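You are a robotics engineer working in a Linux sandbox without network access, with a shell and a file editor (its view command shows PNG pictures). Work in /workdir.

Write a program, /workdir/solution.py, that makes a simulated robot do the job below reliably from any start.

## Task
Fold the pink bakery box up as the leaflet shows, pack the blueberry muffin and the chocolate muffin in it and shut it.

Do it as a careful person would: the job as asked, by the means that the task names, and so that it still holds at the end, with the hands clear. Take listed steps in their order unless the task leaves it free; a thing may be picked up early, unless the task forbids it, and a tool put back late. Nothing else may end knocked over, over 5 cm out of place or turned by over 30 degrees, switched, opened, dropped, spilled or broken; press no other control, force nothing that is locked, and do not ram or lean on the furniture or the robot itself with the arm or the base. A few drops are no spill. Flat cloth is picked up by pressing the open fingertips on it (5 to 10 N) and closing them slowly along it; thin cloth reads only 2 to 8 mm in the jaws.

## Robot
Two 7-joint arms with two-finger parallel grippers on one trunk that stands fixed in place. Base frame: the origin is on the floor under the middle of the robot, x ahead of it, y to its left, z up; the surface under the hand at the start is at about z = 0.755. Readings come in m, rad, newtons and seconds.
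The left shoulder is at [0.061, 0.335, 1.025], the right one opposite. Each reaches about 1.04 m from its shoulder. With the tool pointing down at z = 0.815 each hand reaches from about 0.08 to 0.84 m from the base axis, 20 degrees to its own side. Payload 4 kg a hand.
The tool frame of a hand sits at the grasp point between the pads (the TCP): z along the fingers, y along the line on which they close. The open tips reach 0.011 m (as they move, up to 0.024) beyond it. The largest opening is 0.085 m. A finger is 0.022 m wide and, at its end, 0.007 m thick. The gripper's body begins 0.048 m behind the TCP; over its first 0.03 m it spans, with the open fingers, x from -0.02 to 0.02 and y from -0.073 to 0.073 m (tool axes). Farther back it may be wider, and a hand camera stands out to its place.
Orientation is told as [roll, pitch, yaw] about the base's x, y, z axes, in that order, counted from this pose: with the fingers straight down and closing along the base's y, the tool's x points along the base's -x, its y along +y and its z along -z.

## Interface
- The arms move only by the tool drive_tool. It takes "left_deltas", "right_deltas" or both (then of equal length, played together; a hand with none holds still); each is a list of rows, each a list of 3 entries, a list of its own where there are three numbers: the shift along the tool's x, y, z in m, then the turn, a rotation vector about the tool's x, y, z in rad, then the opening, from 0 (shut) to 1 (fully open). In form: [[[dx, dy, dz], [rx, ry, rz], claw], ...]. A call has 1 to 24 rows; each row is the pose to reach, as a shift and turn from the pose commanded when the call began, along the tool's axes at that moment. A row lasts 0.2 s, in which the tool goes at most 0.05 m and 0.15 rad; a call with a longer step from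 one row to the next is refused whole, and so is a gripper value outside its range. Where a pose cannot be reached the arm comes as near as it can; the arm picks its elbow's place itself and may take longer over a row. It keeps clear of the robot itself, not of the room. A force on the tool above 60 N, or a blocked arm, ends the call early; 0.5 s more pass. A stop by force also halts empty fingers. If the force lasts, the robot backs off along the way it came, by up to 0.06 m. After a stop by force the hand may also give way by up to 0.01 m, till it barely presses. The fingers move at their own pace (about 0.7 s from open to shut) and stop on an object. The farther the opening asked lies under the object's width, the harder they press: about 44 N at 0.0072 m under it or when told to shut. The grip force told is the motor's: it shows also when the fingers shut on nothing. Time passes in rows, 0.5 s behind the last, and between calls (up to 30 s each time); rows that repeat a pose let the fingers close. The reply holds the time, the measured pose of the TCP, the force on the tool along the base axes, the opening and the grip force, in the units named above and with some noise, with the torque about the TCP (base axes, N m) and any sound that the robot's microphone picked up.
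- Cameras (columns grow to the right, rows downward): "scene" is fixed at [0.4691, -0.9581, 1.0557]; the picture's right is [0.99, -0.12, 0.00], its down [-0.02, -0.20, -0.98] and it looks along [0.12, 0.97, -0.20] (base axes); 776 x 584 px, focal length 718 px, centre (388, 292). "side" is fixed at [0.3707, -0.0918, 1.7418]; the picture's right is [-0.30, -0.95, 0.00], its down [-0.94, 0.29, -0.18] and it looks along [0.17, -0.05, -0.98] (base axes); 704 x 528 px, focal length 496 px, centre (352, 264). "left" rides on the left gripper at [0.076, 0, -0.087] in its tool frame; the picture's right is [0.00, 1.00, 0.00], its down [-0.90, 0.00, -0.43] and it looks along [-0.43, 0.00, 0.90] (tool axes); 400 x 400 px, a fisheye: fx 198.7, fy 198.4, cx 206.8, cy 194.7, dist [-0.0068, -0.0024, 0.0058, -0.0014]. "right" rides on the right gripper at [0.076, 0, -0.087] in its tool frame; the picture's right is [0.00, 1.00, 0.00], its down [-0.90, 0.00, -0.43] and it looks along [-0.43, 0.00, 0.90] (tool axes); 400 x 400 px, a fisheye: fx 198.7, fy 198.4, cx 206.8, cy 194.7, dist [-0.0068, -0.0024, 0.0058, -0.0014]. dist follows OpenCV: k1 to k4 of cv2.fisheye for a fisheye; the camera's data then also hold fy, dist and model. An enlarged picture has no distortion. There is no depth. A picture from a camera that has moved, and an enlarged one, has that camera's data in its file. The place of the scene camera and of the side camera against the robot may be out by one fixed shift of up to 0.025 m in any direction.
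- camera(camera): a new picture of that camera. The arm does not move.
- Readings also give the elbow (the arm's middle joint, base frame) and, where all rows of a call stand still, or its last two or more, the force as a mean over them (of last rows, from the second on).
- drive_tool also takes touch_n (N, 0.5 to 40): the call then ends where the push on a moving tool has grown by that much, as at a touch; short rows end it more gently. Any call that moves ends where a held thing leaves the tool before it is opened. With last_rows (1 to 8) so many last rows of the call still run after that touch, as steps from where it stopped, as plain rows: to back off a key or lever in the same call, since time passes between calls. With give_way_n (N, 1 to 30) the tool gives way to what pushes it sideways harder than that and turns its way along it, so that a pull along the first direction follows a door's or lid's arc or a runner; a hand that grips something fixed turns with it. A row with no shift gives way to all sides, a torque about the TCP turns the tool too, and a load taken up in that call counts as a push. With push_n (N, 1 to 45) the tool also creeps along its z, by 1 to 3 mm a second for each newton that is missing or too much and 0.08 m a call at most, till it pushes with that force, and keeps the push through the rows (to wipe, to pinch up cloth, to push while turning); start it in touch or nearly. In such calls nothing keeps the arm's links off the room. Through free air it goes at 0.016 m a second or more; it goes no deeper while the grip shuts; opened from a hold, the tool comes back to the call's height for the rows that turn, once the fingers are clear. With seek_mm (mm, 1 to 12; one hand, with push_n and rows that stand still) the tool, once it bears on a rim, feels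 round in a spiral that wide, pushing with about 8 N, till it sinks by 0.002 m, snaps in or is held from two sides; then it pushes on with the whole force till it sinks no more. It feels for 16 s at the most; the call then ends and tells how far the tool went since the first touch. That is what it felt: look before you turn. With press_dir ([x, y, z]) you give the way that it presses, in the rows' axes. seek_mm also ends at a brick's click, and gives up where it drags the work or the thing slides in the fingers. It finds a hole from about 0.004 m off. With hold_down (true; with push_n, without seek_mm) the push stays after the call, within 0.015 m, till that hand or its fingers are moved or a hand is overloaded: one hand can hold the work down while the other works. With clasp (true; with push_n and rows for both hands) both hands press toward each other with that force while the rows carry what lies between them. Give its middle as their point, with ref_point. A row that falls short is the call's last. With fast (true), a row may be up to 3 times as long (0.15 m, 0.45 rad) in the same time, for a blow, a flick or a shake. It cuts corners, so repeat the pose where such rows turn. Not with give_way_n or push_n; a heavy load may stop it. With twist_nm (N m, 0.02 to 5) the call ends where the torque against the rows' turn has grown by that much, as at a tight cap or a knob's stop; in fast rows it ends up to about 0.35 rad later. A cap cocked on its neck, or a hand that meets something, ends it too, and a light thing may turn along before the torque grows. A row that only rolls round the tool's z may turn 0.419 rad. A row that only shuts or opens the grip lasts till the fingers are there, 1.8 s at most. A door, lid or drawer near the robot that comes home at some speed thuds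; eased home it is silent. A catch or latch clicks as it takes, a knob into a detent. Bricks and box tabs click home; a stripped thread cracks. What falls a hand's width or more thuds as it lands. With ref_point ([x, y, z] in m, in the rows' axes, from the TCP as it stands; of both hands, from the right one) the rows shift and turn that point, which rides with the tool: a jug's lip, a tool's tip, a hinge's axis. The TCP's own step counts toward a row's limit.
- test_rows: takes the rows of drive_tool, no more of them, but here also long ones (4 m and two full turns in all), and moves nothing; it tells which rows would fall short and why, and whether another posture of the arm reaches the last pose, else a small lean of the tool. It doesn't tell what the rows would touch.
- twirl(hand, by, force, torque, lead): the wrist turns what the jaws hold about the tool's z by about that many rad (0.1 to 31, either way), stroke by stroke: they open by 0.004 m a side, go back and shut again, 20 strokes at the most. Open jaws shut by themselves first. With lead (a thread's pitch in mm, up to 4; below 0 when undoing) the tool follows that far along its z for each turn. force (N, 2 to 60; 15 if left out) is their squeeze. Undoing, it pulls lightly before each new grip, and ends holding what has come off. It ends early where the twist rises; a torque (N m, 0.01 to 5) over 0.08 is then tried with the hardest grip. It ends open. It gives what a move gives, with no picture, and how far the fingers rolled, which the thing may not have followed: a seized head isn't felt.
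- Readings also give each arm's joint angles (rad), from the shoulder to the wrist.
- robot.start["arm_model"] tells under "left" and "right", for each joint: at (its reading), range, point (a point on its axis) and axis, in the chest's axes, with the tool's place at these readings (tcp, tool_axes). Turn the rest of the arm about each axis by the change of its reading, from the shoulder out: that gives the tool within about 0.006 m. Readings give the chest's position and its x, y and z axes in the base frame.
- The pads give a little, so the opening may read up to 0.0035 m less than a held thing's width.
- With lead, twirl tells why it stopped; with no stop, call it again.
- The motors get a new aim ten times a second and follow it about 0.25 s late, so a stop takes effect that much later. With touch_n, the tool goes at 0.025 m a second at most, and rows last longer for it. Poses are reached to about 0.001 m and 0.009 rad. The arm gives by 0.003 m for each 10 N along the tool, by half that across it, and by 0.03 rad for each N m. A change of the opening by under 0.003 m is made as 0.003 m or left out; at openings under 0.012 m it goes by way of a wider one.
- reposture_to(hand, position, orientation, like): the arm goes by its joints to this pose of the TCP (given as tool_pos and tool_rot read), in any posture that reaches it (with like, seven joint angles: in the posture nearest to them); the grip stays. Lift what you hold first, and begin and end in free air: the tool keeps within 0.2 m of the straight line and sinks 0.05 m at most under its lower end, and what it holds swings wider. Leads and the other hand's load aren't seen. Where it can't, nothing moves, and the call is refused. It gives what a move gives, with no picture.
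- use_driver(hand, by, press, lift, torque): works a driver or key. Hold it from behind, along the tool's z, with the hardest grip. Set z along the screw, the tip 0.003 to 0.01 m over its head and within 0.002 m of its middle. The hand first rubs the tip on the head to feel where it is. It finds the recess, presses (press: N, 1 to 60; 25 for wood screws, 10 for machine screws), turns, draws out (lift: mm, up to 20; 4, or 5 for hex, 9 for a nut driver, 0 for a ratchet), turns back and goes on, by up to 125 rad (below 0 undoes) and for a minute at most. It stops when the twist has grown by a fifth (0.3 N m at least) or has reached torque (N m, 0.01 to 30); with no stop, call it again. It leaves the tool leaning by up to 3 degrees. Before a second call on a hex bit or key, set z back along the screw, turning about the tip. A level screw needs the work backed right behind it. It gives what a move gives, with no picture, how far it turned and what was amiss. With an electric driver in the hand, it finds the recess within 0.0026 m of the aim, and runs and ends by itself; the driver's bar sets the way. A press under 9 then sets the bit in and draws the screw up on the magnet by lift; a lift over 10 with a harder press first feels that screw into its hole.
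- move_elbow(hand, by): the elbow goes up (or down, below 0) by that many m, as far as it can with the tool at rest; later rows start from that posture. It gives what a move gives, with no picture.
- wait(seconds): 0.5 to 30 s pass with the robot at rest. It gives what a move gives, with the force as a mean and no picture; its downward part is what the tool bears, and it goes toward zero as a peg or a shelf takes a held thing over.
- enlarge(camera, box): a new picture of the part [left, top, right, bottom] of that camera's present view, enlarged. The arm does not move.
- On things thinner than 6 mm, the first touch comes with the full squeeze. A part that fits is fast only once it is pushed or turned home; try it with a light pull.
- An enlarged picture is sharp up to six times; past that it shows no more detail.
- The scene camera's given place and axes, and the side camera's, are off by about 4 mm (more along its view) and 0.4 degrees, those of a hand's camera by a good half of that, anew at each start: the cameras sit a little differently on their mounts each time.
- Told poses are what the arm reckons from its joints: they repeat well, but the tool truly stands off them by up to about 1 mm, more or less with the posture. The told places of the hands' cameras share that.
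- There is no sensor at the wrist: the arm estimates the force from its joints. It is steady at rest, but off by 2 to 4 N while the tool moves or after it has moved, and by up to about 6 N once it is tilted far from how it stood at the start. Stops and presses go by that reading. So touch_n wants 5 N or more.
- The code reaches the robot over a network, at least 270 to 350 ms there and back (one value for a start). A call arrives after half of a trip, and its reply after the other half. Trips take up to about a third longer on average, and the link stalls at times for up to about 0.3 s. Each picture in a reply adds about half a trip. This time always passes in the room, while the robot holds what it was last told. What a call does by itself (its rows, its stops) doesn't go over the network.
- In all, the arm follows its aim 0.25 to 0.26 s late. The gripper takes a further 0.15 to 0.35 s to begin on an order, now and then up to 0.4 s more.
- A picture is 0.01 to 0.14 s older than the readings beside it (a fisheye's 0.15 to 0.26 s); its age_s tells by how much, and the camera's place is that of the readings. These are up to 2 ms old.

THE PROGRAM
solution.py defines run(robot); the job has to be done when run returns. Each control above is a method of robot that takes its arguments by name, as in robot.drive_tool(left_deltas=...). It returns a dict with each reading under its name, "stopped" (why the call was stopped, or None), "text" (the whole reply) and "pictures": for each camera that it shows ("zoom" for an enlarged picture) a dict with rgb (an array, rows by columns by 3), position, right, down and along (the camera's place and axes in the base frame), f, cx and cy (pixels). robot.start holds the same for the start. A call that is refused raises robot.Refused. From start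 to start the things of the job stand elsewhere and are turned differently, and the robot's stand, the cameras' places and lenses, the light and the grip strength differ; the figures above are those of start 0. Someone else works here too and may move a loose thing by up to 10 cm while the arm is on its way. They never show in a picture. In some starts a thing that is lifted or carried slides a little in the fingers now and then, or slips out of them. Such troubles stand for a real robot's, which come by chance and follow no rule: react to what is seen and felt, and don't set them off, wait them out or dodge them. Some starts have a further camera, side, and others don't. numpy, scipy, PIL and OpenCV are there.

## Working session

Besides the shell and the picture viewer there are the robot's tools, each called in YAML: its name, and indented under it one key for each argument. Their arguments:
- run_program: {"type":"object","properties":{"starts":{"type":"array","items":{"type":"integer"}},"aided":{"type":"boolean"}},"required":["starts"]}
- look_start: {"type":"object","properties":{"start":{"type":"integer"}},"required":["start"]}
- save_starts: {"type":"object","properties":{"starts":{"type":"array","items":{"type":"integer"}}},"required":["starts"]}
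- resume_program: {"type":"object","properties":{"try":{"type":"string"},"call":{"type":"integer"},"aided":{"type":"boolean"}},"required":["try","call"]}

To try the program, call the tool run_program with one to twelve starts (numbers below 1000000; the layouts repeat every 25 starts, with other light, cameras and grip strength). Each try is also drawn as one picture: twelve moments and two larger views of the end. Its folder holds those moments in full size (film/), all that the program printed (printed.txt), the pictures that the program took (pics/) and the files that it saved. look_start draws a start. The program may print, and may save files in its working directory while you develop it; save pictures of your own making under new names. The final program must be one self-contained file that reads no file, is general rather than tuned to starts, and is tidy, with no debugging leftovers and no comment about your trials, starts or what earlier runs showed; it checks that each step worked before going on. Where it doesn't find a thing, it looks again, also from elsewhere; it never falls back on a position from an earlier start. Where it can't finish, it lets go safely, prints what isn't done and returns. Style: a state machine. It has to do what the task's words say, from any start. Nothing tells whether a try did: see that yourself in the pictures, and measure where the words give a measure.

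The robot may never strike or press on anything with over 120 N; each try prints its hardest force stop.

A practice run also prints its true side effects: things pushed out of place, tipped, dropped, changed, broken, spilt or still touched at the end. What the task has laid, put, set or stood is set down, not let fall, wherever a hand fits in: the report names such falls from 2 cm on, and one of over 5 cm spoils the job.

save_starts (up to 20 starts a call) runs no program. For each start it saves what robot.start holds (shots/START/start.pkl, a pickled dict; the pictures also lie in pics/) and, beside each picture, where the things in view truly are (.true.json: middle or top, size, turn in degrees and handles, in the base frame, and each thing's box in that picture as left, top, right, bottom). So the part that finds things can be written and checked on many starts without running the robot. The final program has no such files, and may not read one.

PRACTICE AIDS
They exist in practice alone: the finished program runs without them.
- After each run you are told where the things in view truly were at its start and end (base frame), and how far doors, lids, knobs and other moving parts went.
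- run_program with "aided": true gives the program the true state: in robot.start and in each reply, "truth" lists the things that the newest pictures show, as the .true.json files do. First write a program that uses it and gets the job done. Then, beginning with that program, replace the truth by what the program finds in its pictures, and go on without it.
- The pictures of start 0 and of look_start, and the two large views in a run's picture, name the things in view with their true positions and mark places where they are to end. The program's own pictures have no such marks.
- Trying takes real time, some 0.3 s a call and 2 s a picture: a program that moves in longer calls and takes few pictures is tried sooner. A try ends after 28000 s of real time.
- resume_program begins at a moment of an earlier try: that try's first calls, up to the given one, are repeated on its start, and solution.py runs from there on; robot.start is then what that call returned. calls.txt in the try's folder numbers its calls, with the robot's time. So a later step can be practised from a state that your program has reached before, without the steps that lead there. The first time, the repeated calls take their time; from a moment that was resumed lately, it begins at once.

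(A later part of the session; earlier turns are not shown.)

```bash
cd /workdir && ls && wc -l src/*.py dev/*.py && cat src/a_core.py
```

```text
__pycache__
ck_back.pkl
ck_drag.pkl
ck_ear.pkl
ck_end.pkl
ck_front.pkl
ck_hold.pkl
ck_pinch.pkl
ck_prelift.pkl
ck_release.pkl
ck_roll.pkl
ck_scoop.pkl
dev
edge.py
geo.py
lg.sh
mk.sh
mont.py
pics
rect0.py
runs
shots
show_true.py
solution.py
src
start0
summ.py
t.py
top.py
top2.py
top3.py
   235 src/a_core.py
   234 src/b_eyes.py
   345 src/c_moves.py
   145 src/d_job.py
    80 dev/aided.py
   144 dev/core.py
    12 dev/des.py
    23 dev/des2.py
    43 dev/dry.py
    71 dev/dry2.py
    15 dev/e1.py
    16 dev/e10.py
    41 dev/e11.py
    22 dev/e12.py
    19 dev/e13.py
    68 dev/e14.py
    36 dev/e15.py
    37 dev/e16.py
    29 dev/e2.py
    15 dev/e3.py
    65 dev/e4.py
    11 dev/e5.py
    43 dev/e6.py
    57 dev/e7.py
    16 dev/e8.py
    19 dev/e9.py
    48 dev/harness.py
    83 dev/lib0.py
    15 dev/lib1.py
   130 dev/model.py
    25 dev/swiv.py
    27 dev/v0.py
    14 dev/x1.py
    14 dev/x2.py
  2197 total
"""Folds the pink bakery box, packs the two muffins in it and shuts it.

Lengths are in mm and angles in degrees. The box's own axes are u (to its right), v (to its back) and
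w (up), from the middle of its floor. A hand's poses are written for the right hand and mirrored for the
left one, so u always grows toward that hand's own side.
"""
import re
from collections import Counter, namedtuple

import cv2
import numpy as np
from scipy.spatial.transform import Rotation

TABLE = 755.0
LEFT, RIGHT = -1, 1
NAME = {LEFT: 'left', RIGHT: 'right'}
OPEN = 85.3
U, V, W = np.eye(3)
Pose = namedtuple('Pose', 'p R gap step', defaults=[45.0])


class Trouble(Exception):
    """A step did not go as planned."""


# ---------------------------------------------------------------- geometry

def sin(a):
    return np.sin(np.radians(a))


def cos(a):
    return np.cos(np.radians(a))


def rot(axis, degrees):
    return Rotation.from_rotvec(np.radians(degrees) * np.asarray(axis, float)).as_matrix()


def turn(A, B):
    return Rotation.from_matrix(A.T @ B).as_rotvec()


def backward(a):
    """The direction that rises from the table toward the back by this angle."""
    return np.array([0, cos(a), sin(a)])


def outward(a):
    """The direction that rises from the table toward the side by this angle."""
    return np.array([cos(a), 0, sin(a)])


def arc(u, v, radius, first, last, count):
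    return [(u + radius * cos(a), v + radius * sin(a)) for a in np.linspace(first, last, count)]


HALF = 0.8                                  # half the card's thickness
DEPTH, WIDTH, WALL, LID = 43.5, 75.8, 61.9, 84.6
Panel = namedtuple('Panel', 'parent crease axis outline')


def blank():
    """The flat blank: each panel's parent, a point and the direction of its crease, and its outline."""
    def whole(half):
        return half + [(-u, v) for u, v in half[::-1]]
    ear = [(73.5, 45.7), (108.5, 45.7), (112.7, 50), (112.7, 88), (88, 103.2), (73.5, 104.2)]
    wing = [(67.6, 107.5), (76, 108.7), (85, 111.7), (94, 116.7), (103, 123.7), (112, 132.7),
            (121.5, 143.5), (121.5, 166.5), (67.6, 185.5)]
    panels = {
        'floor': Panel(None, (0, 0), U, whole([(WIDTH, -DEPTH), (WIDTH, DEPTH)])),
        'front': Panel('floor', (0, -DEPTH), -U, whole(arc(0, -105, 10.5, 75, 0, 4) + [(73.5, -105), (73.5, -DEPTH)])),
        'back': Panel('floor', (0, DEPTH), U, whole([(73.5, DEPTH), (73.5, 105.4)])),
        'lid': Panel('back', (0, 105.4), U, whole([(67.6, 105.4), (67.6, 190)])),
        'tuck': Panel('lid', (0, 190), U, whole([(63.5, 190)] + arc(43.5, 226, 20, 0, 90, 5)))}
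    for side, name in NAME.items():
        for part, parent, outline in (
                (' front ear', 'front', [(u, -v) for u, v in ear[::-1]]),
                (' back ear', 'back', ear),
                (' wing', 'lid', wing),
                (' outer', 'floor', [(WIDTH, -44.5), (137.7, -44.5), (137.7, 44.5), (WIDTH, 44.5)]),
                (' top', name + ' outer', [(137.7, -41.5), (142.6, -41.3), (142.6, 41.3), (137.7, 41.5)]),
                (' inner', name + ' top', [(142.6, -41.3), (203.2, -38.4), (203.2, 38.4), (142.6, 41.3)])):
            panels[name + part] = Panel(parent, (side * outline[0][0], 0), -side * V,
                                        [(side * u, v) for u, v in outline[::side]])
    return panels


PANELS = blank()


class Box:
    """Where the box stands on the table, and how far each of its creases is folded."""

    def __init__(self, x, y, yaw, folds=None):
        self.x, self.y, self.yaw = x, y, yaw
        self.c, self.R = np.array([x, y, TABLE]), rot(W, yaw)
        self.folds = {**dict.fromkeys(PANELS, 0.0), **(folds or {})}

    def point(self, uvw):
        return self.c + np.asarray(uvw, float) @ self.R.T

    def local(self, xyz):
        return (xyz - self.c) @ self.R

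    def pose(self, hand, tip, R, gap=0, step=45.0):
        """The hand's pose with its fingertips at tip; step is the most that it goes in one row."""
        mirror = np.diag([hand, 1, 1])
        R = self.R @ mirror @ R @ np.diag([1, hand, 1])
        return Pose(self.point(mirror @ tip) - tip_length(gap) * R[:, 2], R, gap, step)

    def frames(self):
        """For each panel the turn and shift that take its points from the flat blank into the room."""
        frames = {None: (self.R, self.c + HALF * W)}
        for name, panel in PANELS.items():
            R, shift = frames[panel.parent]
            fold, crease = rot(panel.axis, self.folds[name]), np.array([*panel.crease, 0])
            frames[name] = R @ fold, shift + R @ (crease - fold @ crease)
        return frames


def tip_length(gap):
    """How far the fingertips reach beyond the grasp point at this opening."""
    return np.sqrt(57.5 ** 2 - (gap / 2 - 5.7) ** 2) - 33.6


def attitude(out=0, front=0, camera=180):
    """A hand that leans out to its side and to the front; its camera is outside at 0 and in front at 270."""
    return rot(U, front) @ rot(V, out) @ rot(W, camera) @ np.diag([1.0, -1, -1])


FINGER = np.array([(side * x, y, z) for x, y, z in ((11, 0, 0), (11, 7, 0), (7.5, 13.5, -6)) for side in (-1, 1)])


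def clear_of(point, normal, R, sides=(-1, 1)):
    """Where the fingertip is when these fingers just bear on the panel through point."""
    corners = np.vstack([FINGER * (1, side, 1) for side in sides]) @ R.T
    return point + normal * (HALF - (corners @ normal).min())


# ---------------------------------------------------------------- the arms

def blend(A, B, share, hand):
    """An attitude between A and B, rolling the way round that the wrist allows."""
    def split(R):
        axis = np.cross(-W, R[:, 2])
        size = np.linalg.norm(axis)
        tilt = axis * np.degrees(np.arctan2(size, -R[2, 2])) / max(size, 1e-9)
        x = rot(-tilt, 1) @ R[:, 0]
        low = 180 - 35 * hand
        return np.r_[tilt, (np.degrees(np.arctan2(x[1], x[0])) + low) % 360 - low]
    mix = split(A) + share * (split(B) - split(A))
    return rot(mix[:3], 1) @ attitude(camera=mix[3])


class Arms:
    """Drives both hands through lists of poses and keeps the newest readings."""

    def __init__(self, robot):
        self.robot, self.reply, self.clicks = robot, robot.start, 0
        self.aim = {hand: self.measured(hand) for hand in NAME}

    def read(self, hand, what):
        return np.array(self.reply[NAME[hand] + '_' + what])

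    def measured(self, hand):
        R = Rotation.from_euler('xyz', self.read(hand, 'tool_rot')).as_matrix() @ attitude()
        return Pose(1000 * self.read(hand, 'tool_pos'), R, min(OPEN, 1000 * float(self.read(hand, 'width'))))

    def call(self, name, **arguments):
        try:
            reply = getattr(self.robot, name)(**arguments)
        except self.robot.Refused as refusal:
            raise Trouble(str(refusal))
        self.reply = {**self.reply, **reply}
        self.clicks += bool(re.search('heard:.*click', reply['text']))
        return reply

    def reposture(self, hand, pose, joints):
        angles = Rotation.from_matrix(pose.R @ attitude().T).as_euler('xyz')
        stopped = self.call('reposture_to', hand=NAME[hand], position=(pose.p / 1000).tolist(),
                            orientation=angles.tolist(), like=joints)['stopped']
        self.aim[hand] = self.measured(hand) if stopped else pose._replace(gap=self.aim[hand].gap)

    def rows(self, ways):
        """Cuts the ways into rows, so that both hands reach their n-th poses together."""
        rows = {hand: [] for hand in ways}
        here = {hand: self.aim[hand] for hand in ways}
        for i in range(max(map(len, ways.values()))):
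            goal = {hand: way[min(i, len(way) - 1)] for hand, way in ways.items()}
            count = 1
            for hand, b in goal.items():
                a = here[hand]
                turns = [blend(a.R, b.R, f, hand) for f in np.linspace(0, 1, 9)]
                angle = 8 * max(np.linalg.norm(turn(P, Q)) for P, Q in zip(turns, turns[1:]))
                count = max(count, np.linalg.norm(b.p - a.p) / b.step, angle / 0.14, abs(b.gap - a.gap) / 25)
            count = int(np.ceil(count))
            for hand, b in goal.items():
                a = here[hand]
                rows[hand] += [Pose(a.p + f * (b.p - a.p), blend(a.R, b.R, f, hand), a.gap + f * (b.gap - a.gap))
                               for f in np.arange(1, count + 1) / count]
            here = goal
        return rows

    def go(self, ways, carrying=False):
        """Plays the ways; a hand that is stopped, falls short or loses what it is carrying raises Trouble."""
        rows = self.rows({hand: way if isinstance(way, list) else [way] for hand, way in ways.items()})
        while any(rows.values()):
            deltas = {}
            for hand, way in rows.items():
                a = self.aim[hand]
                deltas[NAME[hand] + '_deltas'] = [
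                    [(a.R.T @ (b.p - a.p) / 1000).tolist(), turn(a.R, b.R).tolist(), float(np.clip(b.gap / OPEN, 0, 1))]
                    for b in way[:24]]
            reply = self.call('drive_tool', **deltas)
            row = re.search(r'stopped in row (\d+)', reply['text'])
            done = int(row.group(1)) if row else 24
            reached = {hand: way[:done][-1] for hand, way in rows.items()}
            for hand, pose in reached.items():
                here = self.measured(hand)
                short = NAME[hand] + ' hand out of reach' in reply['text'] and np.linalg.norm(here.p - pose.p) > 2
                self.aim[hand] = here._replace(gap=pose.gap) if reply['stopped'] or short else pose
            if reply['stopped'] and (carrying or 'left the tool' not in reply['stopped']):
                raise Trouble(reply['stopped'])
            if reply['stopped']:
                rows = self.rows({hand: way[done - 1:] if done < len(way) else way[-1:] for hand, way in rows.items()})
            elif any(np.linalg.norm(self.aim[hand].p - pose.p) > 12 for hand, pose in reached.items()):
                raise Trouble('a hand fell short')
            else:
                rows = {hand: way[24:] for hand, way in rows.items()}

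    def grip(self, hand, gap):
        """Moves only the fingers, waits for them and tells the opening that they reach."""
        self.go({hand: [self.aim[hand]._replace(gap=gap)] * 4})
        return self.measured(hand).gap
```

```bash
cd /workdir && cat src/c_moves.py
```

```text
# ---------------------------------------------------------------- the folds

PARK = (175, -25, 125), attitude(45)
SCOOP = attitude(15, 25, 90)
LID_CREASE = np.array([0, 44.5, 62.7])
HOLD = 45                                   # the opening that holds a muffin without denting it


def under_front_edge(edge):
    """The fingertip that carries the front wall's free edge on its side."""
    tip = edge - 11 * SCOOP[:, 0] + 16 * SCOOP[:, 2]
    return (35, tip[1], tip[2]), SCOOP, 0, 14


def rolling(outer, inner, lean, depth):
    """One finger on the inner wall and one behind the outer wall, which stand at these angles."""
    R, foot = attitude(lean, 8, 270), np.array([WIDTH, -4, HALF])
    spread, behind = -R[:, 1], outward(outer - 90)
    point = foot + WALL * outward(outer) + 4.9 * outward(outer + inner / 2) + depth * outward(outer + inner)
    normal = outward(outer + inner - 90)
    first = point + normal * (HALF - (FINGER * (0, 1, 1) @ R.T @ normal).min())
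    gap = 57 if inner < 90 else min(70, (HALF + (foot - first) @ behind) / (spread @ behind))
    return first + spread * gap / 2, R, gap, 15


def straddling(crease, out, angle, R):
    """The near finger on a flap of the upright lid, folded by this angle, and the far one behind the lid."""
    point = crease + 34 * (out * cos(angle) - V * sin(angle))
    first = clear_of(point, V * cos(angle) + out * sin(angle), R, [-np.sign(R[1, 1])])
    gap = np.interp(angle, (90, 120), (70, 35)) if angle < 120 else crease[1] + HALF - first[1]
    return first + V * gap / 2, R, gap, 14


def pinching(lid, tuck, depth, lean):
    """The near finger on the tuck at this depth and the far one on the lid, their ridge between the two."""
    ridge, spread, normal = LID_CREASE + LID * backward(90 + lid), backward(lean), backward(lid)
    near = ridge + depth * backward(90 + lid + tuck) + HALF * backward(lid + tuck)
    gap = (HALF + (ridge - near) @ normal) / (spread @ normal)
    return near + spread * gap / 2 + 3.4 * W, attitude(18, lean), gap, 7


def pressing(lid, lean, gap):
    """The far finger on the middle of the lid and the near one clear of it."""
    far = LID_CREASE + 47 * backward(90 + lid) + HALF * backward(lid)
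    return far - backward(lean) * gap / 2 + 3.4 * W, attitude(18, lean), gap, 5


class Hands:
    """The two hands' moves on the box. Each fold begins and ends with both hands parked beside the box."""

    def __init__(self, arms):
        self.arms, self.box, self.taken_from = arms, None, None

    def go(self, ways, carrying=False):
        self.arms.go({hand: [self.box.pose(hand, *pose) for pose in way] for hand, way in ways.items()}, carrying)

    def park(self):
        self.go({hand: [PARK] for hand in NAME})

    def stay(self, seconds):
        self.arms.call('wait', seconds=seconds)

    def retreat(self):
        """Puts back a muffin that is still held, lets go of the card and draws both hands out."""
        arms = self.arms
        if self.taken_from is not None and arms.measured(LEFT).gap > HOLD + 1:
            arms.go({LEFT: [arms.aim[LEFT]._replace(p=arms.aim[LEFT].p + 40 * W), self.over(self.taken_from, 90, HOLD),
                            self.over(self.taken_from, 18, HOLD, 15)]})
            arms.grip(LEFT, 70)
        self.taken_from = None
        for hand in NAME:
            if arms.aim[hand].gap == 0 and arms.measured(hand).gap > 1:
                arms.grip(hand, 22)
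        arms.go({hand: pose._replace(p=pose.p - pose.R[:, 2] * np.clip(TABLE + 150 - pose.p[2], 0, 90), step=15)
                 for hand, pose in arms.aim.items()})
        self.park()

    def slide(self, goal):
        """Cages the flat blank at two opposite inside corners and slides it to the goal."""
        start, diagonal = self.box, 1 if self.box.yaw > goal.yaw - 3 else -1

        def corners(box, spare, w, step):
            return [box.pose(hand, (123.7 + spare, -hand * diagonal * (51.5 + spare), w), attitude(), 0, step)
                    for hand in NAME]
        a, b = np.array([start.x, start.y, start.yaw]), np.array([goal.x, goal.y, goal.yaw + 5 * diagonal])
        path = [Box(*a + (b - a) * (f, min(1, 1.5 * f), f)) for f in np.linspace(0, 1, 7)[1:]] + [goal]
        way = [corners(start, 9, 80, 45), corners(start, 9, 8, 30), corners(start, 9, -1.5, 5), corners(start, 2, -1.5, 5)]
        way += [corners(box, 2, -1.5, 9) for box in path]
        way += [corners(goal, 1, -1.5, 3), corners(goal, 6, 3, 5), corners(goal, 6, 80, 45)]
        self.arms.go(dict(zip(NAME, map(list, zip(*way)))))
        self.box = goal
        self.park()

    def lift_lid(self):
        """Breaks the back crease by tilting the floor up from the table's edge, so that the lid rises."""
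        R = attitude(25)
        press = clear_of(np.array([30, 68, HALF]), W, R)

        def tilt(floor, front):
            return under_front_edge(DEPTH * V + 2 * DEPTH * backward(180 - floor) + WALL * backward(180 - floor - front))
        self.go({RIGHT: [(press + 25 * W, R), (press + 5 * W, R, 0, 15), (press - 7 * W, R, 0, 6)],
                 LEFT: [((35, -140, 60), SCOOP)]})
        self.go({LEFT: [((35, -135, -18), SCOOP)] + [tilt(*angles) for angles in (
            (0, -5), (0, 5), (0, 15), (2, 25), (6, 33), (14, 38), (25, 40), (36, 42), (48, 44))]})
        self.stay(3)
        self.go({LEFT: [tilt(30, 35), tilt(15, 25), ((35, -140, 60), SCOOP), ((90, -130, 120), SCOOP)]})
        self.go({RIGHT: [(press + 10 * W, R, 0, 6), ((120, 55, 120), R)]})
        self.park()

    def fold_back(self):
        """Gets under the raised lid, stands the back wall up and folds it far over, so that it stays up."""
        hold = attitude(25, 50, 270)
        press = clear_of(np.array([45, -22, HALF]), W, hold)

        def behind_lid(back, lid, along, off, u, camera):
            tip = DEPTH * V + WALL * backward(back) + along * backward(back + lid) + off * backward(back + lid - 90)
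            return tip + u * U, attitude(45, 0, camera), 0, 15

        def on_wall(back, lean=45):
            R = attitude(lean, 0, 90)
            return clear_of((40, DEPTH, HALF) + 50 * backward(back), backward(back - 90), R), R, 0, 12
        under, nearer = attitude(45, 0, 0), attitude(42, 12, 0)
        self.go({LEFT: [(press + (10, -20, 80), hold), (press + 10 * W, hold, 0, 25), (press - 10 * W, hold, 0, 6)],
                 RIGHT: [((175, 110, 120), under), ((145, 205, 80), nearer)]})
        self.go({RIGHT: [((110, 205, 40), nearer), ((95, 205, 14), attitude(45, 6, 0)), ((50, 202, 14), under, 0, 15)]
                 + [behind_lid(*pose) for pose in (
                     (22, 5, 102, 24, 48, 10), (35, 12, 102, 24, 48, 30), (48, 20, 102, 20, 48, 55),
                     (60, 28, 102, 14, 48, 80), (72, 35, 102, 12, 48, 90), (80, 28, 50, 13, 44, 90),
                     (86, 20, 15, 13, 40, 90))]
                 + [on_wall(90), on_wall(105), on_wall(120), on_wall(135, 42), on_wall(150, 38)]})
        self.stay(5)
        self.go({RIGHT: [on_wall(a) for a in (130, 110, 90, 75)] + [((175, 100, 100), attitude(45, 0, 90))]})
        self.go({LEFT: [(press + 5 * W, hold, 0, 6), (press + (10, -20, 80), hold)],
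                 RIGHT: [((180, 100, 110), attitude(45, 0, 90))]})
        self.park()

    def fold_front(self):
        """Takes the front wall up from the table's edge and folds it far over, so that it stays up."""
        hold = attitude(50, 0, 90)
        press = clear_of(np.array([58, 27, HALF]), W, hold)

        def on_wall(a):
            if a < 105:
                return under_front_edge(-DEPTH * V + WALL * backward(180 - a))
            return clear_of((35, -DEPTH, HALF) + 47 * backward(180 - a), backward(270 - a), SCOOP), SCOOP, 0, 14
        self.go({RIGHT: [((170, -5, 100), hold), (press + (20, -8, 20), hold), (press + 5 * W, hold, 0, 15),
                         (press - 9 * W, hold, 0, 6)],
                 LEFT: [((35, -140, 60), SCOOP)]})
        self.go({LEFT: [((35, -135, -18), SCOOP)] + [on_wall(a) for a in (*range(-5, 150, 10), 156)]})
        self.stay(6)
        self.go({LEFT: [on_wall(a) for a in (135, 115, 95, 75)] + [((55, -100, 105), SCOOP)]})
        self.go({RIGHT: [(press + 5 * W, hold, 0, 6), (press + (80, -25, 100), hold)]})
        self.park()

    def fold_ears(self, hand, ends):
        """Folds the ears at these ends (1 back, -1 front) far in, while the other hand holds the floor down."""
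        R, hold = attitude(55, 0, 90), attitude(12, 0, 270)
        press = clear_of(np.array([0, -14, HALF]), W, hold)

        def on_ear(end, a):
            point = np.array([73.5 + 28 * cos(a), end * (DEPTH - 28 * sin(a)), 12])
            return clear_of(point, np.array([sin(a), end * cos(a), 0]), R), R, 0, 12
        self.go({-hand: [(press + (20, 0, 100), hold), (press + 12 * W, hold, 0, 25), (press - 10 * W, hold, 0, 6)],
                 hand: [((155, -20, 100), R), ((150, 0, 28), R)]})
        for end in ends:
            self.go({hand: [((150, 80 * end, 20), R), ((102, 80 * end, 12), R)]
                     + [on_ear(end, a) for a in (*range(-15, 156, 15), 159)]})
            self.stay(6)
            self.go({hand: [on_ear(end, a) for a in (135, 115, 95, 75)] + [((150, 10 * end, 24), R)]})
        self.go({-hand: [(press + 10 * W, hold, 0, 6), (press + (20, 0, 100), hold)],
                 hand: [((155, 0, 30), R), ((155, -20, 100), R)]})
        self.park()

    def fold_side(self, hand):
        """Stands a side wall up and rolls its inner wall over the ears. Tells the wall's thickness then."""
        R, hold, holder = attitude(45), attitude(35), -hand
        grip = np.array([25, -44.5, 42])
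        tilt, pivot = rot(V, 12), WIDTH * U

        def on_wall(a):
            return clear_of((WIDTH, -8, 0) + 50 * outward(a), outward(a - 90), R), R, 0, 12
        self.go({holder: [(grip + (25, -3, 45), hold, 50), (grip, hold, 50, 20)]
                 + [(grip, hold, gap) for gap in (30, 15, 0, 0)] + [(grip + 4 * W, hold, 0, 3)],
                 hand: [((228, -8, 60), R)]})
        if not 0.3 < self.arms.measured(holder).gap < 4:
            raise Trouble('the front wall is not between the fingers')
        self.go({holder: [(pivot + tilt @ (grip + 8 * W - pivot), tilt @ hold, 0, 10)], hand: [((225, -8, 16), R)]})
        self.go({hand: [((178, -8, 16), R, 0, 20)]})
        self.go({holder: [(grip, hold, 0, 5)]})
        self.go({hand: [on_wall(a) for a in (45, 60, 75, 91)]})
        self.stay(4)
        way = [rolling(*pose) for pose in (
            (50, 0, 45, 35), (62, 30, 45, 38), (72, 50, 45, 40), (82, 70, 42, 42), (90, 90, 36, 42),
            (90, 110, 28, 42), (90, 125, 16, 44), (90, 138, 5, 46), (90, 146, -3, 46))]
        low = way[-1][0][2]
        for gap, lean, rise in ((26, -2, 0.5), (21, -1, 1), (16, 0, 1.5), (11, 0, 2), (6, 0, 2.5), (0, 0, 2.5)):
            way += [((76.6 - max(gap, 6) / 2, -4, low + rise), attitude(lean, 8, 270), gap, 15)] * 2
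        self.go({hand: [on_wall(70), on_wall(50), ((190, -4, 70), attitude(45, 4, 225), 50)] + way + way[-2:]})
        thickness = self.arms.measured(hand).gap
        self.arms.grip(hand, 25)
        self.go({hand: [((76, -8, 75), attitude(2, 8, 270), 25), ((82, -10, 110), attitude(10, 8, 270), 25), ((150, -20, 125), attitude(25, 4, 250), 25)]})
        self.arms.grip(holder, 40)
        self.go({holder: [(grip + (30, 0, 50), hold, 40, 25)]})
        self.park()
        return thickness

    def latch(self, hand):
        """Presses on the top of a rolled side wall, so that its tab clicks into the floor."""
        R = attitude(8, 5, 270)
        self.go({hand: [((80, -10, 95), R), ((71.5, -6, 70), R, 0, 15)] + [((71.5, -6, 60), R, 0, 3)] * 2
                 + [((71.5, -6, 70), R, 0, 5), ((80, -10, 95), R)]})
        self.park()

    def hold_side(self):
        """The left hand takes the box by its left wall."""
        R = attitude(0, 22, 270)
        self.go({LEFT: [((76, -42, 105), R, 30), ((73.4, -30, 78), R, 30), ((73.4, -18, 48), R, 30, 15),
                        ((73.4, -18, 48), R, 15)]})
        if not 4 < self.arms.grip(LEFT, 0) < 10:
            raise Trouble('the side wall is not between the fingers')

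    def free_side(self):
        self.arms.grip(LEFT, 25)
        self.go({LEFT: [((73.4, -42, 105), attitude(0, 22, 270), 25)]})

    def lean_back(self):
        """Leans the back wall out, which makes room for a hand in the box."""
        R = attitude(25, 0, 270)

        def on_wall(a):
            return clear_of((35, DEPTH, HALF) + 52 * backward(a), backward(a + 90), R), R, 0, 8
        self.hold_side()
        self.go({RIGHT: [((55, 5, 100), R), ((38, 10, 55), R, 0, 25)] + [on_wall(a) for a in (85, 70, 60, 60, 60)]
                 + [((45, 20, 70), R), ((70, 0, 115), R)]})
        self.free_side()
        self.park()

    def over(self, muffin, height, gap, step=45):
        """The left hand's pose with its fingertips this far above the muffin's foot, leaning toward its shoulder."""
        spot = Box(*muffin[:2], np.degrees(np.arctan2(muffin[1] - 335, muffin[0] - 60)))
        return spot.pose(LEFT, (0, 0, muffin[2] - TABLE + height), attitude(12), gap, step)

    def hover(self, muffin):
        self.arms.go({LEFT: self.over(muffin, 100, 75)})

    def pack(self, muffin, place):
        """Takes the muffin gently by its rim and sets it down in the box at this u."""
        R = attitude(12)
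        self.arms.go({LEFT: [self.over(muffin, 60, 75), self.over(muffin, 18, 75, 25)]})
        if self.arms.grip(LEFT, HOLD) < HOLD + 1:
            raise Trouble('the muffin is not between the fingers')
        self.taken_from = muffin
        self.arms.go({LEFT: self.over(muffin, 34, HOLD, 10)}, carrying=True)
        self.go({LEFT: [((165, 0, 46), R, HOLD, 25), ((135, 0, 96), R, HOLD, 20), ((-place, 8, 96), R, HOLD, 20),
                        ((-place, 13, 70), R, HOLD, 15), ((-place, 14, 20), R, HOLD, 10)]}, carrying=True)
        self.taken_from = None
        self.go({LEFT: [((-place, 15, 20), R, 56)] * 4 + [((-place, 15, 60), R, 56, 10), ((-place, 0, 125), R, 56)]})
        self.park()

    def fold_tuck(self):
        """Creases the tuck only a little: its spring against the front wall is what keeps the lid shut."""
        R, crease = attitude(32), np.array([5, 47.5, 147.2])
        way = [straddling(crease, W, a, R) for a in (0, 15, 30, 45, 60, 75, 90, 105, 112)]
        self.go({LEFT: [((150, -25, 170), attitude(45), 70), ((150, 110, 200), attitude(45), 70), ((30, 110, 200), R, 70), ((5, 110, 182), R, 70)] + way + way[-1:] * 3})
        self.stay(2)
        self.go({LEFT: way[7:2:-1] + [(way[3][0] + (25, 0, 35), R, 70), ((150, 60, 200), attitude(45), 70)]})

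    def fold_wing(self, hand):
        R, crease = attitude(75), np.array([67.6, 47.5, 110])
        way = [straddling(crease, U, a, R) for a in (*range(0, 151, 15), 163)]
        self.go({hand: [((155, 40, 160), R, 70), ((150, 115, 120), R, 70), ((100, 115, 110), R, 70)] + way + way[-1:] * 3})
        self.stay(5)
        self.go({hand: way[10:5:-1] + [((155, 45, 120), R, 70)]})

    def fold_far_flaps(self):
        """The right hand clamps the lid upright by its wing's root; the left folds the tuck and the other wing."""
        folds = self.box.folds

        def clamp(u, back, lid, gap, step=45):
            tip = (u, DEPTH, HALF) + WALL * backward(back) + 21 * backward(back + lid)
            return tip, attitude(85, back + lid - 90), gap, step
        back, lid = folds['back'], folds['lid']
        self.hold_side()
        self.go({RIGHT: [clamp(170, back, lid, 60), clamp(130, back, lid, 60), clamp(56, back, lid, 60, 20)]
                 + [clamp(56, back, lid, gap) for gap in (40, 20, 0, 0, 0)]})
        if not 0.3 < self.arms.measured(RIGHT).gap < 4:
            raise Trouble('the lid is not between the fingers')
        self.go({RIGHT: [clamp(56, (back + 86) / 2, lid / 2, 0, 5), clamp(56, 86, 4, 0, 5)]})
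        self.free_side()
        if folds['tuck'] < 45:
            self.fold_tuck()
        else:
            self.go({LEFT: [PARK]})
        if folds['left wing'] < 85:
            self.fold_wing(LEFT)
        self.arms.grip(RIGHT, 50)
        self.go({RIGHT: [clamp(160, 86, 4, 50)]})
        self.park()

    def fold_near_wing(self):
        self.hold_side()
        self.fold_wing(RIGHT)
        self.free_side()
        self.park()

    def backing(self, end, spare, step=45):
        """The right hand's finger beside the back wall (end 1) or the front wall (end -1)."""
        R = attitude(55, 12 if end < 0 else -8, 90)
        return clear_of(np.array([50, end * (DEPTH + spare), 42]), end * V, R), R, 0, step

    def beside(self, end):
        tip, R, _, _ = self.backing(end, 14)
        return tip + (65, 0, 20), R

    def shut(self):
        """Steers the tuck in behind the front wall and presses the lid home, the right hand backing the box."""
        tuck = self.box.folds['tuck'] - 6
        tip, R, gap, _ = pinching(0, tuck, 33, 0)
        self.go({RIGHT: [self.beside(1), self.backing(1, 14, 25), self.backing(1, 0.5, 6)],
                 LEFT: [((130, -5, 200), attitude(30), gap), (tip + 40 * W, attitude(24), gap), (tip + 10 * W, R, gap, 20)]})
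        self.go({LEFT: [pinching(0, a, 33, 0) for a in np.linspace(tuck, 113, 7)] + [pinching(*pose) for pose in (
            (10, 113, 33, 2), (20, 113, 32, 5), (30, 113, 31, 8), (40, 113, 29, 10), (48, 113, 28, 12),
            (54, 113, 27, 12), (60, 111, 25, 12), (65, 108, 22, 12), (70, 105, 19, 12), (75, 102, 16, 12))]})
        self.go({RIGHT: [self.backing(1, 8, 6), self.beside(1), self.beside(-1), self.backing(-1, 14, 25),
                         self.backing(-1, 0, 6)]})
        self.go({LEFT: [pressing(75, 9, 46), pressing(76, 5, 54), pressing(78, 2, 64)]
                 + [pressing(a, 2, 70) for a in (80, 84, 88, 92, 96)]})
        self.square_up()

    def press_home(self):
        """Presses a lid that is nearly shut and squares the front wall."""
        tip, R, gap, _ = pressing(80, 2, 70)
        self.go({LEFT: [(tip + (30, 0, 50), R, gap), (tip, R, gap, 20), pressing(96, 2, 70)],
                 RIGHT: [self.beside(-1), self.backing(-1, 16, 25)]})
        self.square_up()

    def square_up(self):
        self.go({RIGHT: [self.backing(-1, -3, 4)]})
        self.stay(3)
        tip, R, gap, _ = pressing(80, 2, 70)
        self.go({LEFT: [(tip, R, gap, 6), (tip + (30, 0, 60), R, gap)],
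                 RIGHT: [self.backing(-1, 10, 6), self.beside(-1)]})
        self.park()
```

```bash
cd /workdir && cat src/d_job.py && cat dev/aided.py
```

```text
# ---------------------------------------------------------------- the job

MUFFINS = 'blueberry muffin', 'chocolate muffin'
SURVEY = {LEFT: ((540, 120, 1010), [-0.2, 0.51, -0.73, 1.51, 0.35, 1.26, 2.56]),
          RIGHT: ((540, -300, 1010), [-0.45, 0.54, -1.05, 1.53, 0.47, 1.35, 2.5])}
ENDS = {-1: ' front ear', 1: ' back ear'}


class Job:
    """A state machine: after each state it looks, and goes on with the first part of the job that is not done."""

    def __init__(self, robot):
        self.arms = Arms(robot)
        self.hands, self.eyes = Hands(self.arms), Eyes(self.arms)
        self.goal, self.muffins, self.latched, self.attempts = None, {}, set(), Counter()

    def run(self):
        state = ('survey',)
        while state:
            self.attempts[state] += 1
            if self.attempts[state] > 3:
                break
            name, *arguments = state
            try:
                expected = getattr(self, name)(*arguments)
            except Trouble as trouble:
                print(name + ':', trouble)
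                expected = self.hands.retreat()
            self.hands.box = self.eyes.track(self.hands.box, expected or {}, state)
            self.muffins = self.eyes.muffins(self.hands.box)
            state = self.next_state()
        print('not done:' if state else 'done', state)

    def unpacked(self):
        return [name for name in MUFFINS if np.any(np.abs(self.hands.box.local(self.muffins[name])[:2]) > (WIDTH, DEPTH))]

    def next_state(self):
        box = self.hands.box
        folds = box.folds
        rolled = {hand: folds[NAME[hand] + ' outer'] > 80 and folds[NAME[hand] + ' top'] + folds[NAME[hand] + ' inner'] > 165
                  for hand in NAME}
        if not any(rolled.values()):
            if folds['back'] < 10 and (abs(box.x - self.goal.x) > 8 or abs(box.y - self.goal.y) > 20 or abs(box.yaw - self.goal.yaw) > 5):
                return 'place',
            if folds['back'] < 10:
                return 'lift_lid',
            if folds['back'] < 65:
                return 'fold_back',
            if folds['front'] < 65:
                return 'fold_front',
        for hand in (LEFT, RIGHT):
            if not rolled[hand] and any(folds[NAME[hand] + ear] < 75 for ear in ENDS.values()):
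                return 'fold_ears', hand
        for hand in (RIGHT, LEFT):
            if not rolled[hand]:
                return 'fold_side', hand
            if hand not in self.latched:
                return 'latch', hand
        waiting = self.unpacked()
        if waiting and folds['back'] + folds['lid'] / 2 > 78:
            return 'lean_back',
        if waiting:
            return 'pack', min(waiting, key=lambda name: np.linalg.norm(box.local(self.muffins[name])))
        if folds['lid'] < 60:
            if folds['tuck'] < 45 or folds['left wing'] < 85:
                return 'fold_far_flaps',
            if folds['right wing'] < 85:
                return 'fold_near_wing',
            return 'shut',
        if folds['lid'] < 87 or folds['front'] < 85:
            return 'press_home',

    def survey(self):
        for hand, (place, joints) in SURVEY.items():
            self.arms.reposture(hand, Pose(np.array(place, float), attitude(), OPEN), joints)
        self.hands.box, (edge, slope) = self.eyes.find_blank()
        self.muffins = self.eyes.muffins(self.hands.box)
        y = min(-190, min(muffin[1] for muffin in self.muffins.values()) - 330)
        y = max(y, 300 - np.sqrt(715 ** 2 - (edge + 20) ** 2))
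        self.goal = Box(edge + slope * y + 78, y, -90 - np.degrees(slope))
        spot = Box(self.hands.box.x - 30, self.hands.box.y, -90)
        self.arms.go({hand: spot.pose(hand, (230, 0, 200), attitude(35)) for hand in NAME})

    def place(self):
        self.hands.slide(self.goal)

    def lift_lid(self):
        self.hands.lift_lid()
        return {'back': 31}

    def fold_back(self):
        self.hands.fold_back()
        return {'back': 81}

    def fold_front(self):
        self.hands.fold_front()
        return {'front': 86, 'left front ear': -11, 'right front ear': -11}

    def fold_ears(self, hand):
        ends = [end for end, ear in ENDS.items() if self.hands.box.folds[NAME[hand] + ear] < 75]
        self.hands.fold_ears(hand, ends)
        return {NAME[hand] + ENDS[end]: 92 for end in ends}

    def fold_side(self, hand):
        print('thickness', self.hands.fold_side(hand))
        return {NAME[hand] + ' outer': 90, NAME[hand] + ' top': 84, NAME[hand] + ' inner': 95}

    def latch(self, hand):
        clicks = self.arms.clicks
        self.hands.latch(hand)
        if self.arms.clicks > clicks:
            self.latched.add(hand)
        return {NAME[hand] + ' top': 89, NAME[hand] + ' inner': 90}

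    def lean_back(self):
        self.hands.lean_back()
        return {'back': 64, 'lid': 5}

    def pack(self, name):
        self.hands.hover(self.muffins[name])
        self.muffins = self.eyes.muffins(self.hands.box, 'hover')
        self.hands.pack(self.muffins[name], 29 if len(self.unpacked()) == 2 else -29)
        return {name: 1}

    def fold_far_flaps(self):
        self.hands.fold_far_flaps()
        return {'back': 86, 'lid': 4, 'tuck': 65, 'left wing': 96}

    def fold_near_wing(self):
        self.hands.fold_near_wing()
        return {'right wing': 96}

    def shut(self):
        self.hands.shut()
        return {'back': 90, 'lid': 91, 'tuck': 88, 'front': 88}

    def press_home(self):
        self.hands.press_home()
        return {'lid': 91, 'front': 88}


def run(robot):
    Job(robot).run()

import pickle, sys, time
np.set_printoptions(precision=1, suppress=True, linewidth=200)
RESUME = None
import builtins
def print(*a):
    builtins.print(*a, file=open('log.txt', 'a'))
    if RESUME or 'done' in str(a[0]): builtins.print(*a)
def short(n):
    return n.replace('pink bakery box ', '').replace('wall top', 'top').replace(' wall', '').replace('lid wing', 'wing').replace('tuck flap', 'tuck')
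def ab(n): return ''.join(w[0] for w in n.split()) if ' ' in n else n[:3]
class Spy:
    def __init__(s, robot):
        s.r = robot; s.start = robot.start; s.n = 0; s.T = {}; s.fresh = {}; s.Refused = robot.Refused; s.note(robot.start)
    def note(s, r):
        for t in r.get('truth') or []: s.T[short(t['name'])] = s.fresh[short(t['name'])] = t
    def __getattr__(s, name):
        def f(**k):
            r = getattr(s.r, name)(**k); s.n += 1; s.note(r)
            if 'left_joint angles' in r and name == 'drive_tool': open('joints.txt', 'a').write(f"{s.n} {r['left_joint angles']} {r['right_joint angles']} {r['left_elbow']} {r['right_elbow']} {r['left_contact_force']} {r['right_contact_force']}\n")
            if r.get('stopped'): print('STOP', s.n, r['stopped'][:200])
            ex = [l[:200] for l in r['text'].split('\n') if l and not re.match(r'(left|right)_(tool_|contact|ft_|mean|width|grasp|joint|elbow)|chest|time_s', l) and 'joints allow' not in l]
            if ex and name not in ('camera', 'enlarge'): print('  TXT', s.n, ex)
            return r
        return f
class Eyes:
    def __init__(s, arms): s.arms = arms; s.spy = arms.robot; s.k = 0
    def shoot(s, tag, box=None, expected=None, hands=NAME, zoom=True):
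        s.spy.fresh = {}; d = dict(tag=tag, expected=expected, prior=box and (box.x, box.y, box.yaw, dict(box.folds)), pics={}, zoom={}, poses={})
        for h in hands:
            d['pics'][h] = p = s.arms.call('camera', camera=NAME[h])['pictures'][NAME[h]]; d['poses'][h] = tuple(s.arms.measured(h))
            if box and zoom and box.folds['left outer'] > 45:
                R, sh = stacked_frames(box); px = View(p, h, s.arms.measured(h)).project(np.einsum('nij,nj->ni', R[RIM_PANEL], RIM) + sh[RIM_PANEL])
                c = (px.min(0) + px.max(0)) / 2; r = np.ptp(px, axis=0).max() / 2 + 12
                d['zoom'][h] = s.arms.call('enlarge', camera=NAME[h], box=[int(x) for x in np.clip([*c - r, *c + r], 0, 400)])['pictures']['zoom']
        if len(hands) > 1:
            c = 'side' if 'side' in s.cams else 'scene'; s.arms.call('camera', camera=c)
        d['T'] = dict(s.spy.T); d['fresh'] = list(s.spy.fresh); d['all'] = {h: tuple(s.arms.measured(h)) for h in NAME}
        pickle.dump(d, open('look_%03d.pkl' % s.spy.n, 'wb'))
    def box(s):
        t = s.spy.T['pink bakery box']
        return Box(t['centre'][0] * 1000, t['centre'][1] * 1000, t['yaw'], {n: t['now'] for n, t in s.spy.T.items() if 'now' in t})
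    def find_blank(s):
        s.cams = list(s.spy.start['pictures']); s.shoot('A'); b = s.box()
        d = pickle.load(open('look_%03d.pkl' % s.spy.n, 'rb'))
        return b, find_table_edge([View(d['pics'][h], h, Pose(*d['poses'][h])) for h in NAME], b)
    def track(s, box, expected, state):
        prior = Box(box.x, box.y, box.yaw, {**box.folds, **{k: v for k, v in expected.items() if k in PANELS}})
        s.shoot(state, prior, expected); b = s.box()
        print(f"[{s.spy.n}] t={s.arms.reply['time_s']:.0f}", *state, (b.x, b.y, b.yaw), box.local(b.c)[:2], ' '.join(f'{ab(n)}={a:.0f}' for n, a in b.folds.items() if abs(a - box.folds[n]) > 1.5))
        return b
    def muffins(s, box, tag=None):
        if tag: s.shoot(tag, hands=[LEFT])
        m = {n: np.array(s.spy.T[n]['centre']) * 1000 - [0, 0, 20] for n in MUFFINS}
        new = {n: (*np.round(box.local(p) if p[1] < box.y + 100 else p), s.spy.T[n].get('tilt')) for n, p in m.items() if np.linalg.norm(p - getattr(s, 'm', {}).get(n, 0)) > 3}
        if new: print('   ', {n[:4]: [int(x) for x in v] for n, v in new.items()})
        s.m = m; return m
class DevJob(Job):
    def next_state(s):
        st = Job.next_state(s); b = s.hands.box
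        pickle.dump(dict(aim={h: tuple(p) for h, p in s.arms.aim.items()}, box=(b.x, b.y, b.yaw, b.folds), goal=(s.goal.x, s.goal.y, s.goal.yaw), muffins=s.muffins, T=s.arms.robot.T, cams=s.eyes.cams, latched=s.latched), open('ck_%d.pkl' % s.arms.robot.n, 'wb'))
        return st
    def survey(s):
        if not RESUME: return Job.survey(s)
        d = pickle.load(open('/workdir/runs/%s/ck_%d.pkl' % RESUME, 'rb'))
        s.arms.aim = {h: Pose(*p) for h, p in d['aim'].items()}; s.hands.box = Box(*d['box']); s.goal = Box(*d['goal']); s.muffins = d['muffins']
        s.arms.robot.T = d['T']; s.eyes.cams = d['cams']; s.latched = d.get('latched', set()); s.arms.robot.n = RESUME[1]
def run(robot):
    j = DevJob(Spy(robot))
    try: j.run()
    except Trouble as t:
        print('TROUBLE', j.arms.robot.n, t); j.eyes.track(j.hands.box, {}, ('trouble',))
def resumed(robot, ck):
    global RESUME
    RESUME = ck; j = DevJob(Spy(robot)); j.survey()
    def report(tag='', names=None, cam=None):
        s = j.arms.robot; s.fresh = {}; j.arms.call('camera', camera=cam or ('side' if 'side' in j.eyes.cams else 'scene')); b = j.eyes.box()
        print(f'[{s.n}]', tag, j.hands.box.local(b.c)[:2], b.yaw, ' '.join(f"{ab(n)}={t['now']:.0f}" for n, t in sorted(s.fresh.items()) if 'now' in t and (not names or ab(n) in names.split())),
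              'F', *[j.arms.read(h, 'contact_force') for h in NAME], 'gap', *[round(j.arms.measured(h).gap, 1) for h in NAME])
    return j, report
```

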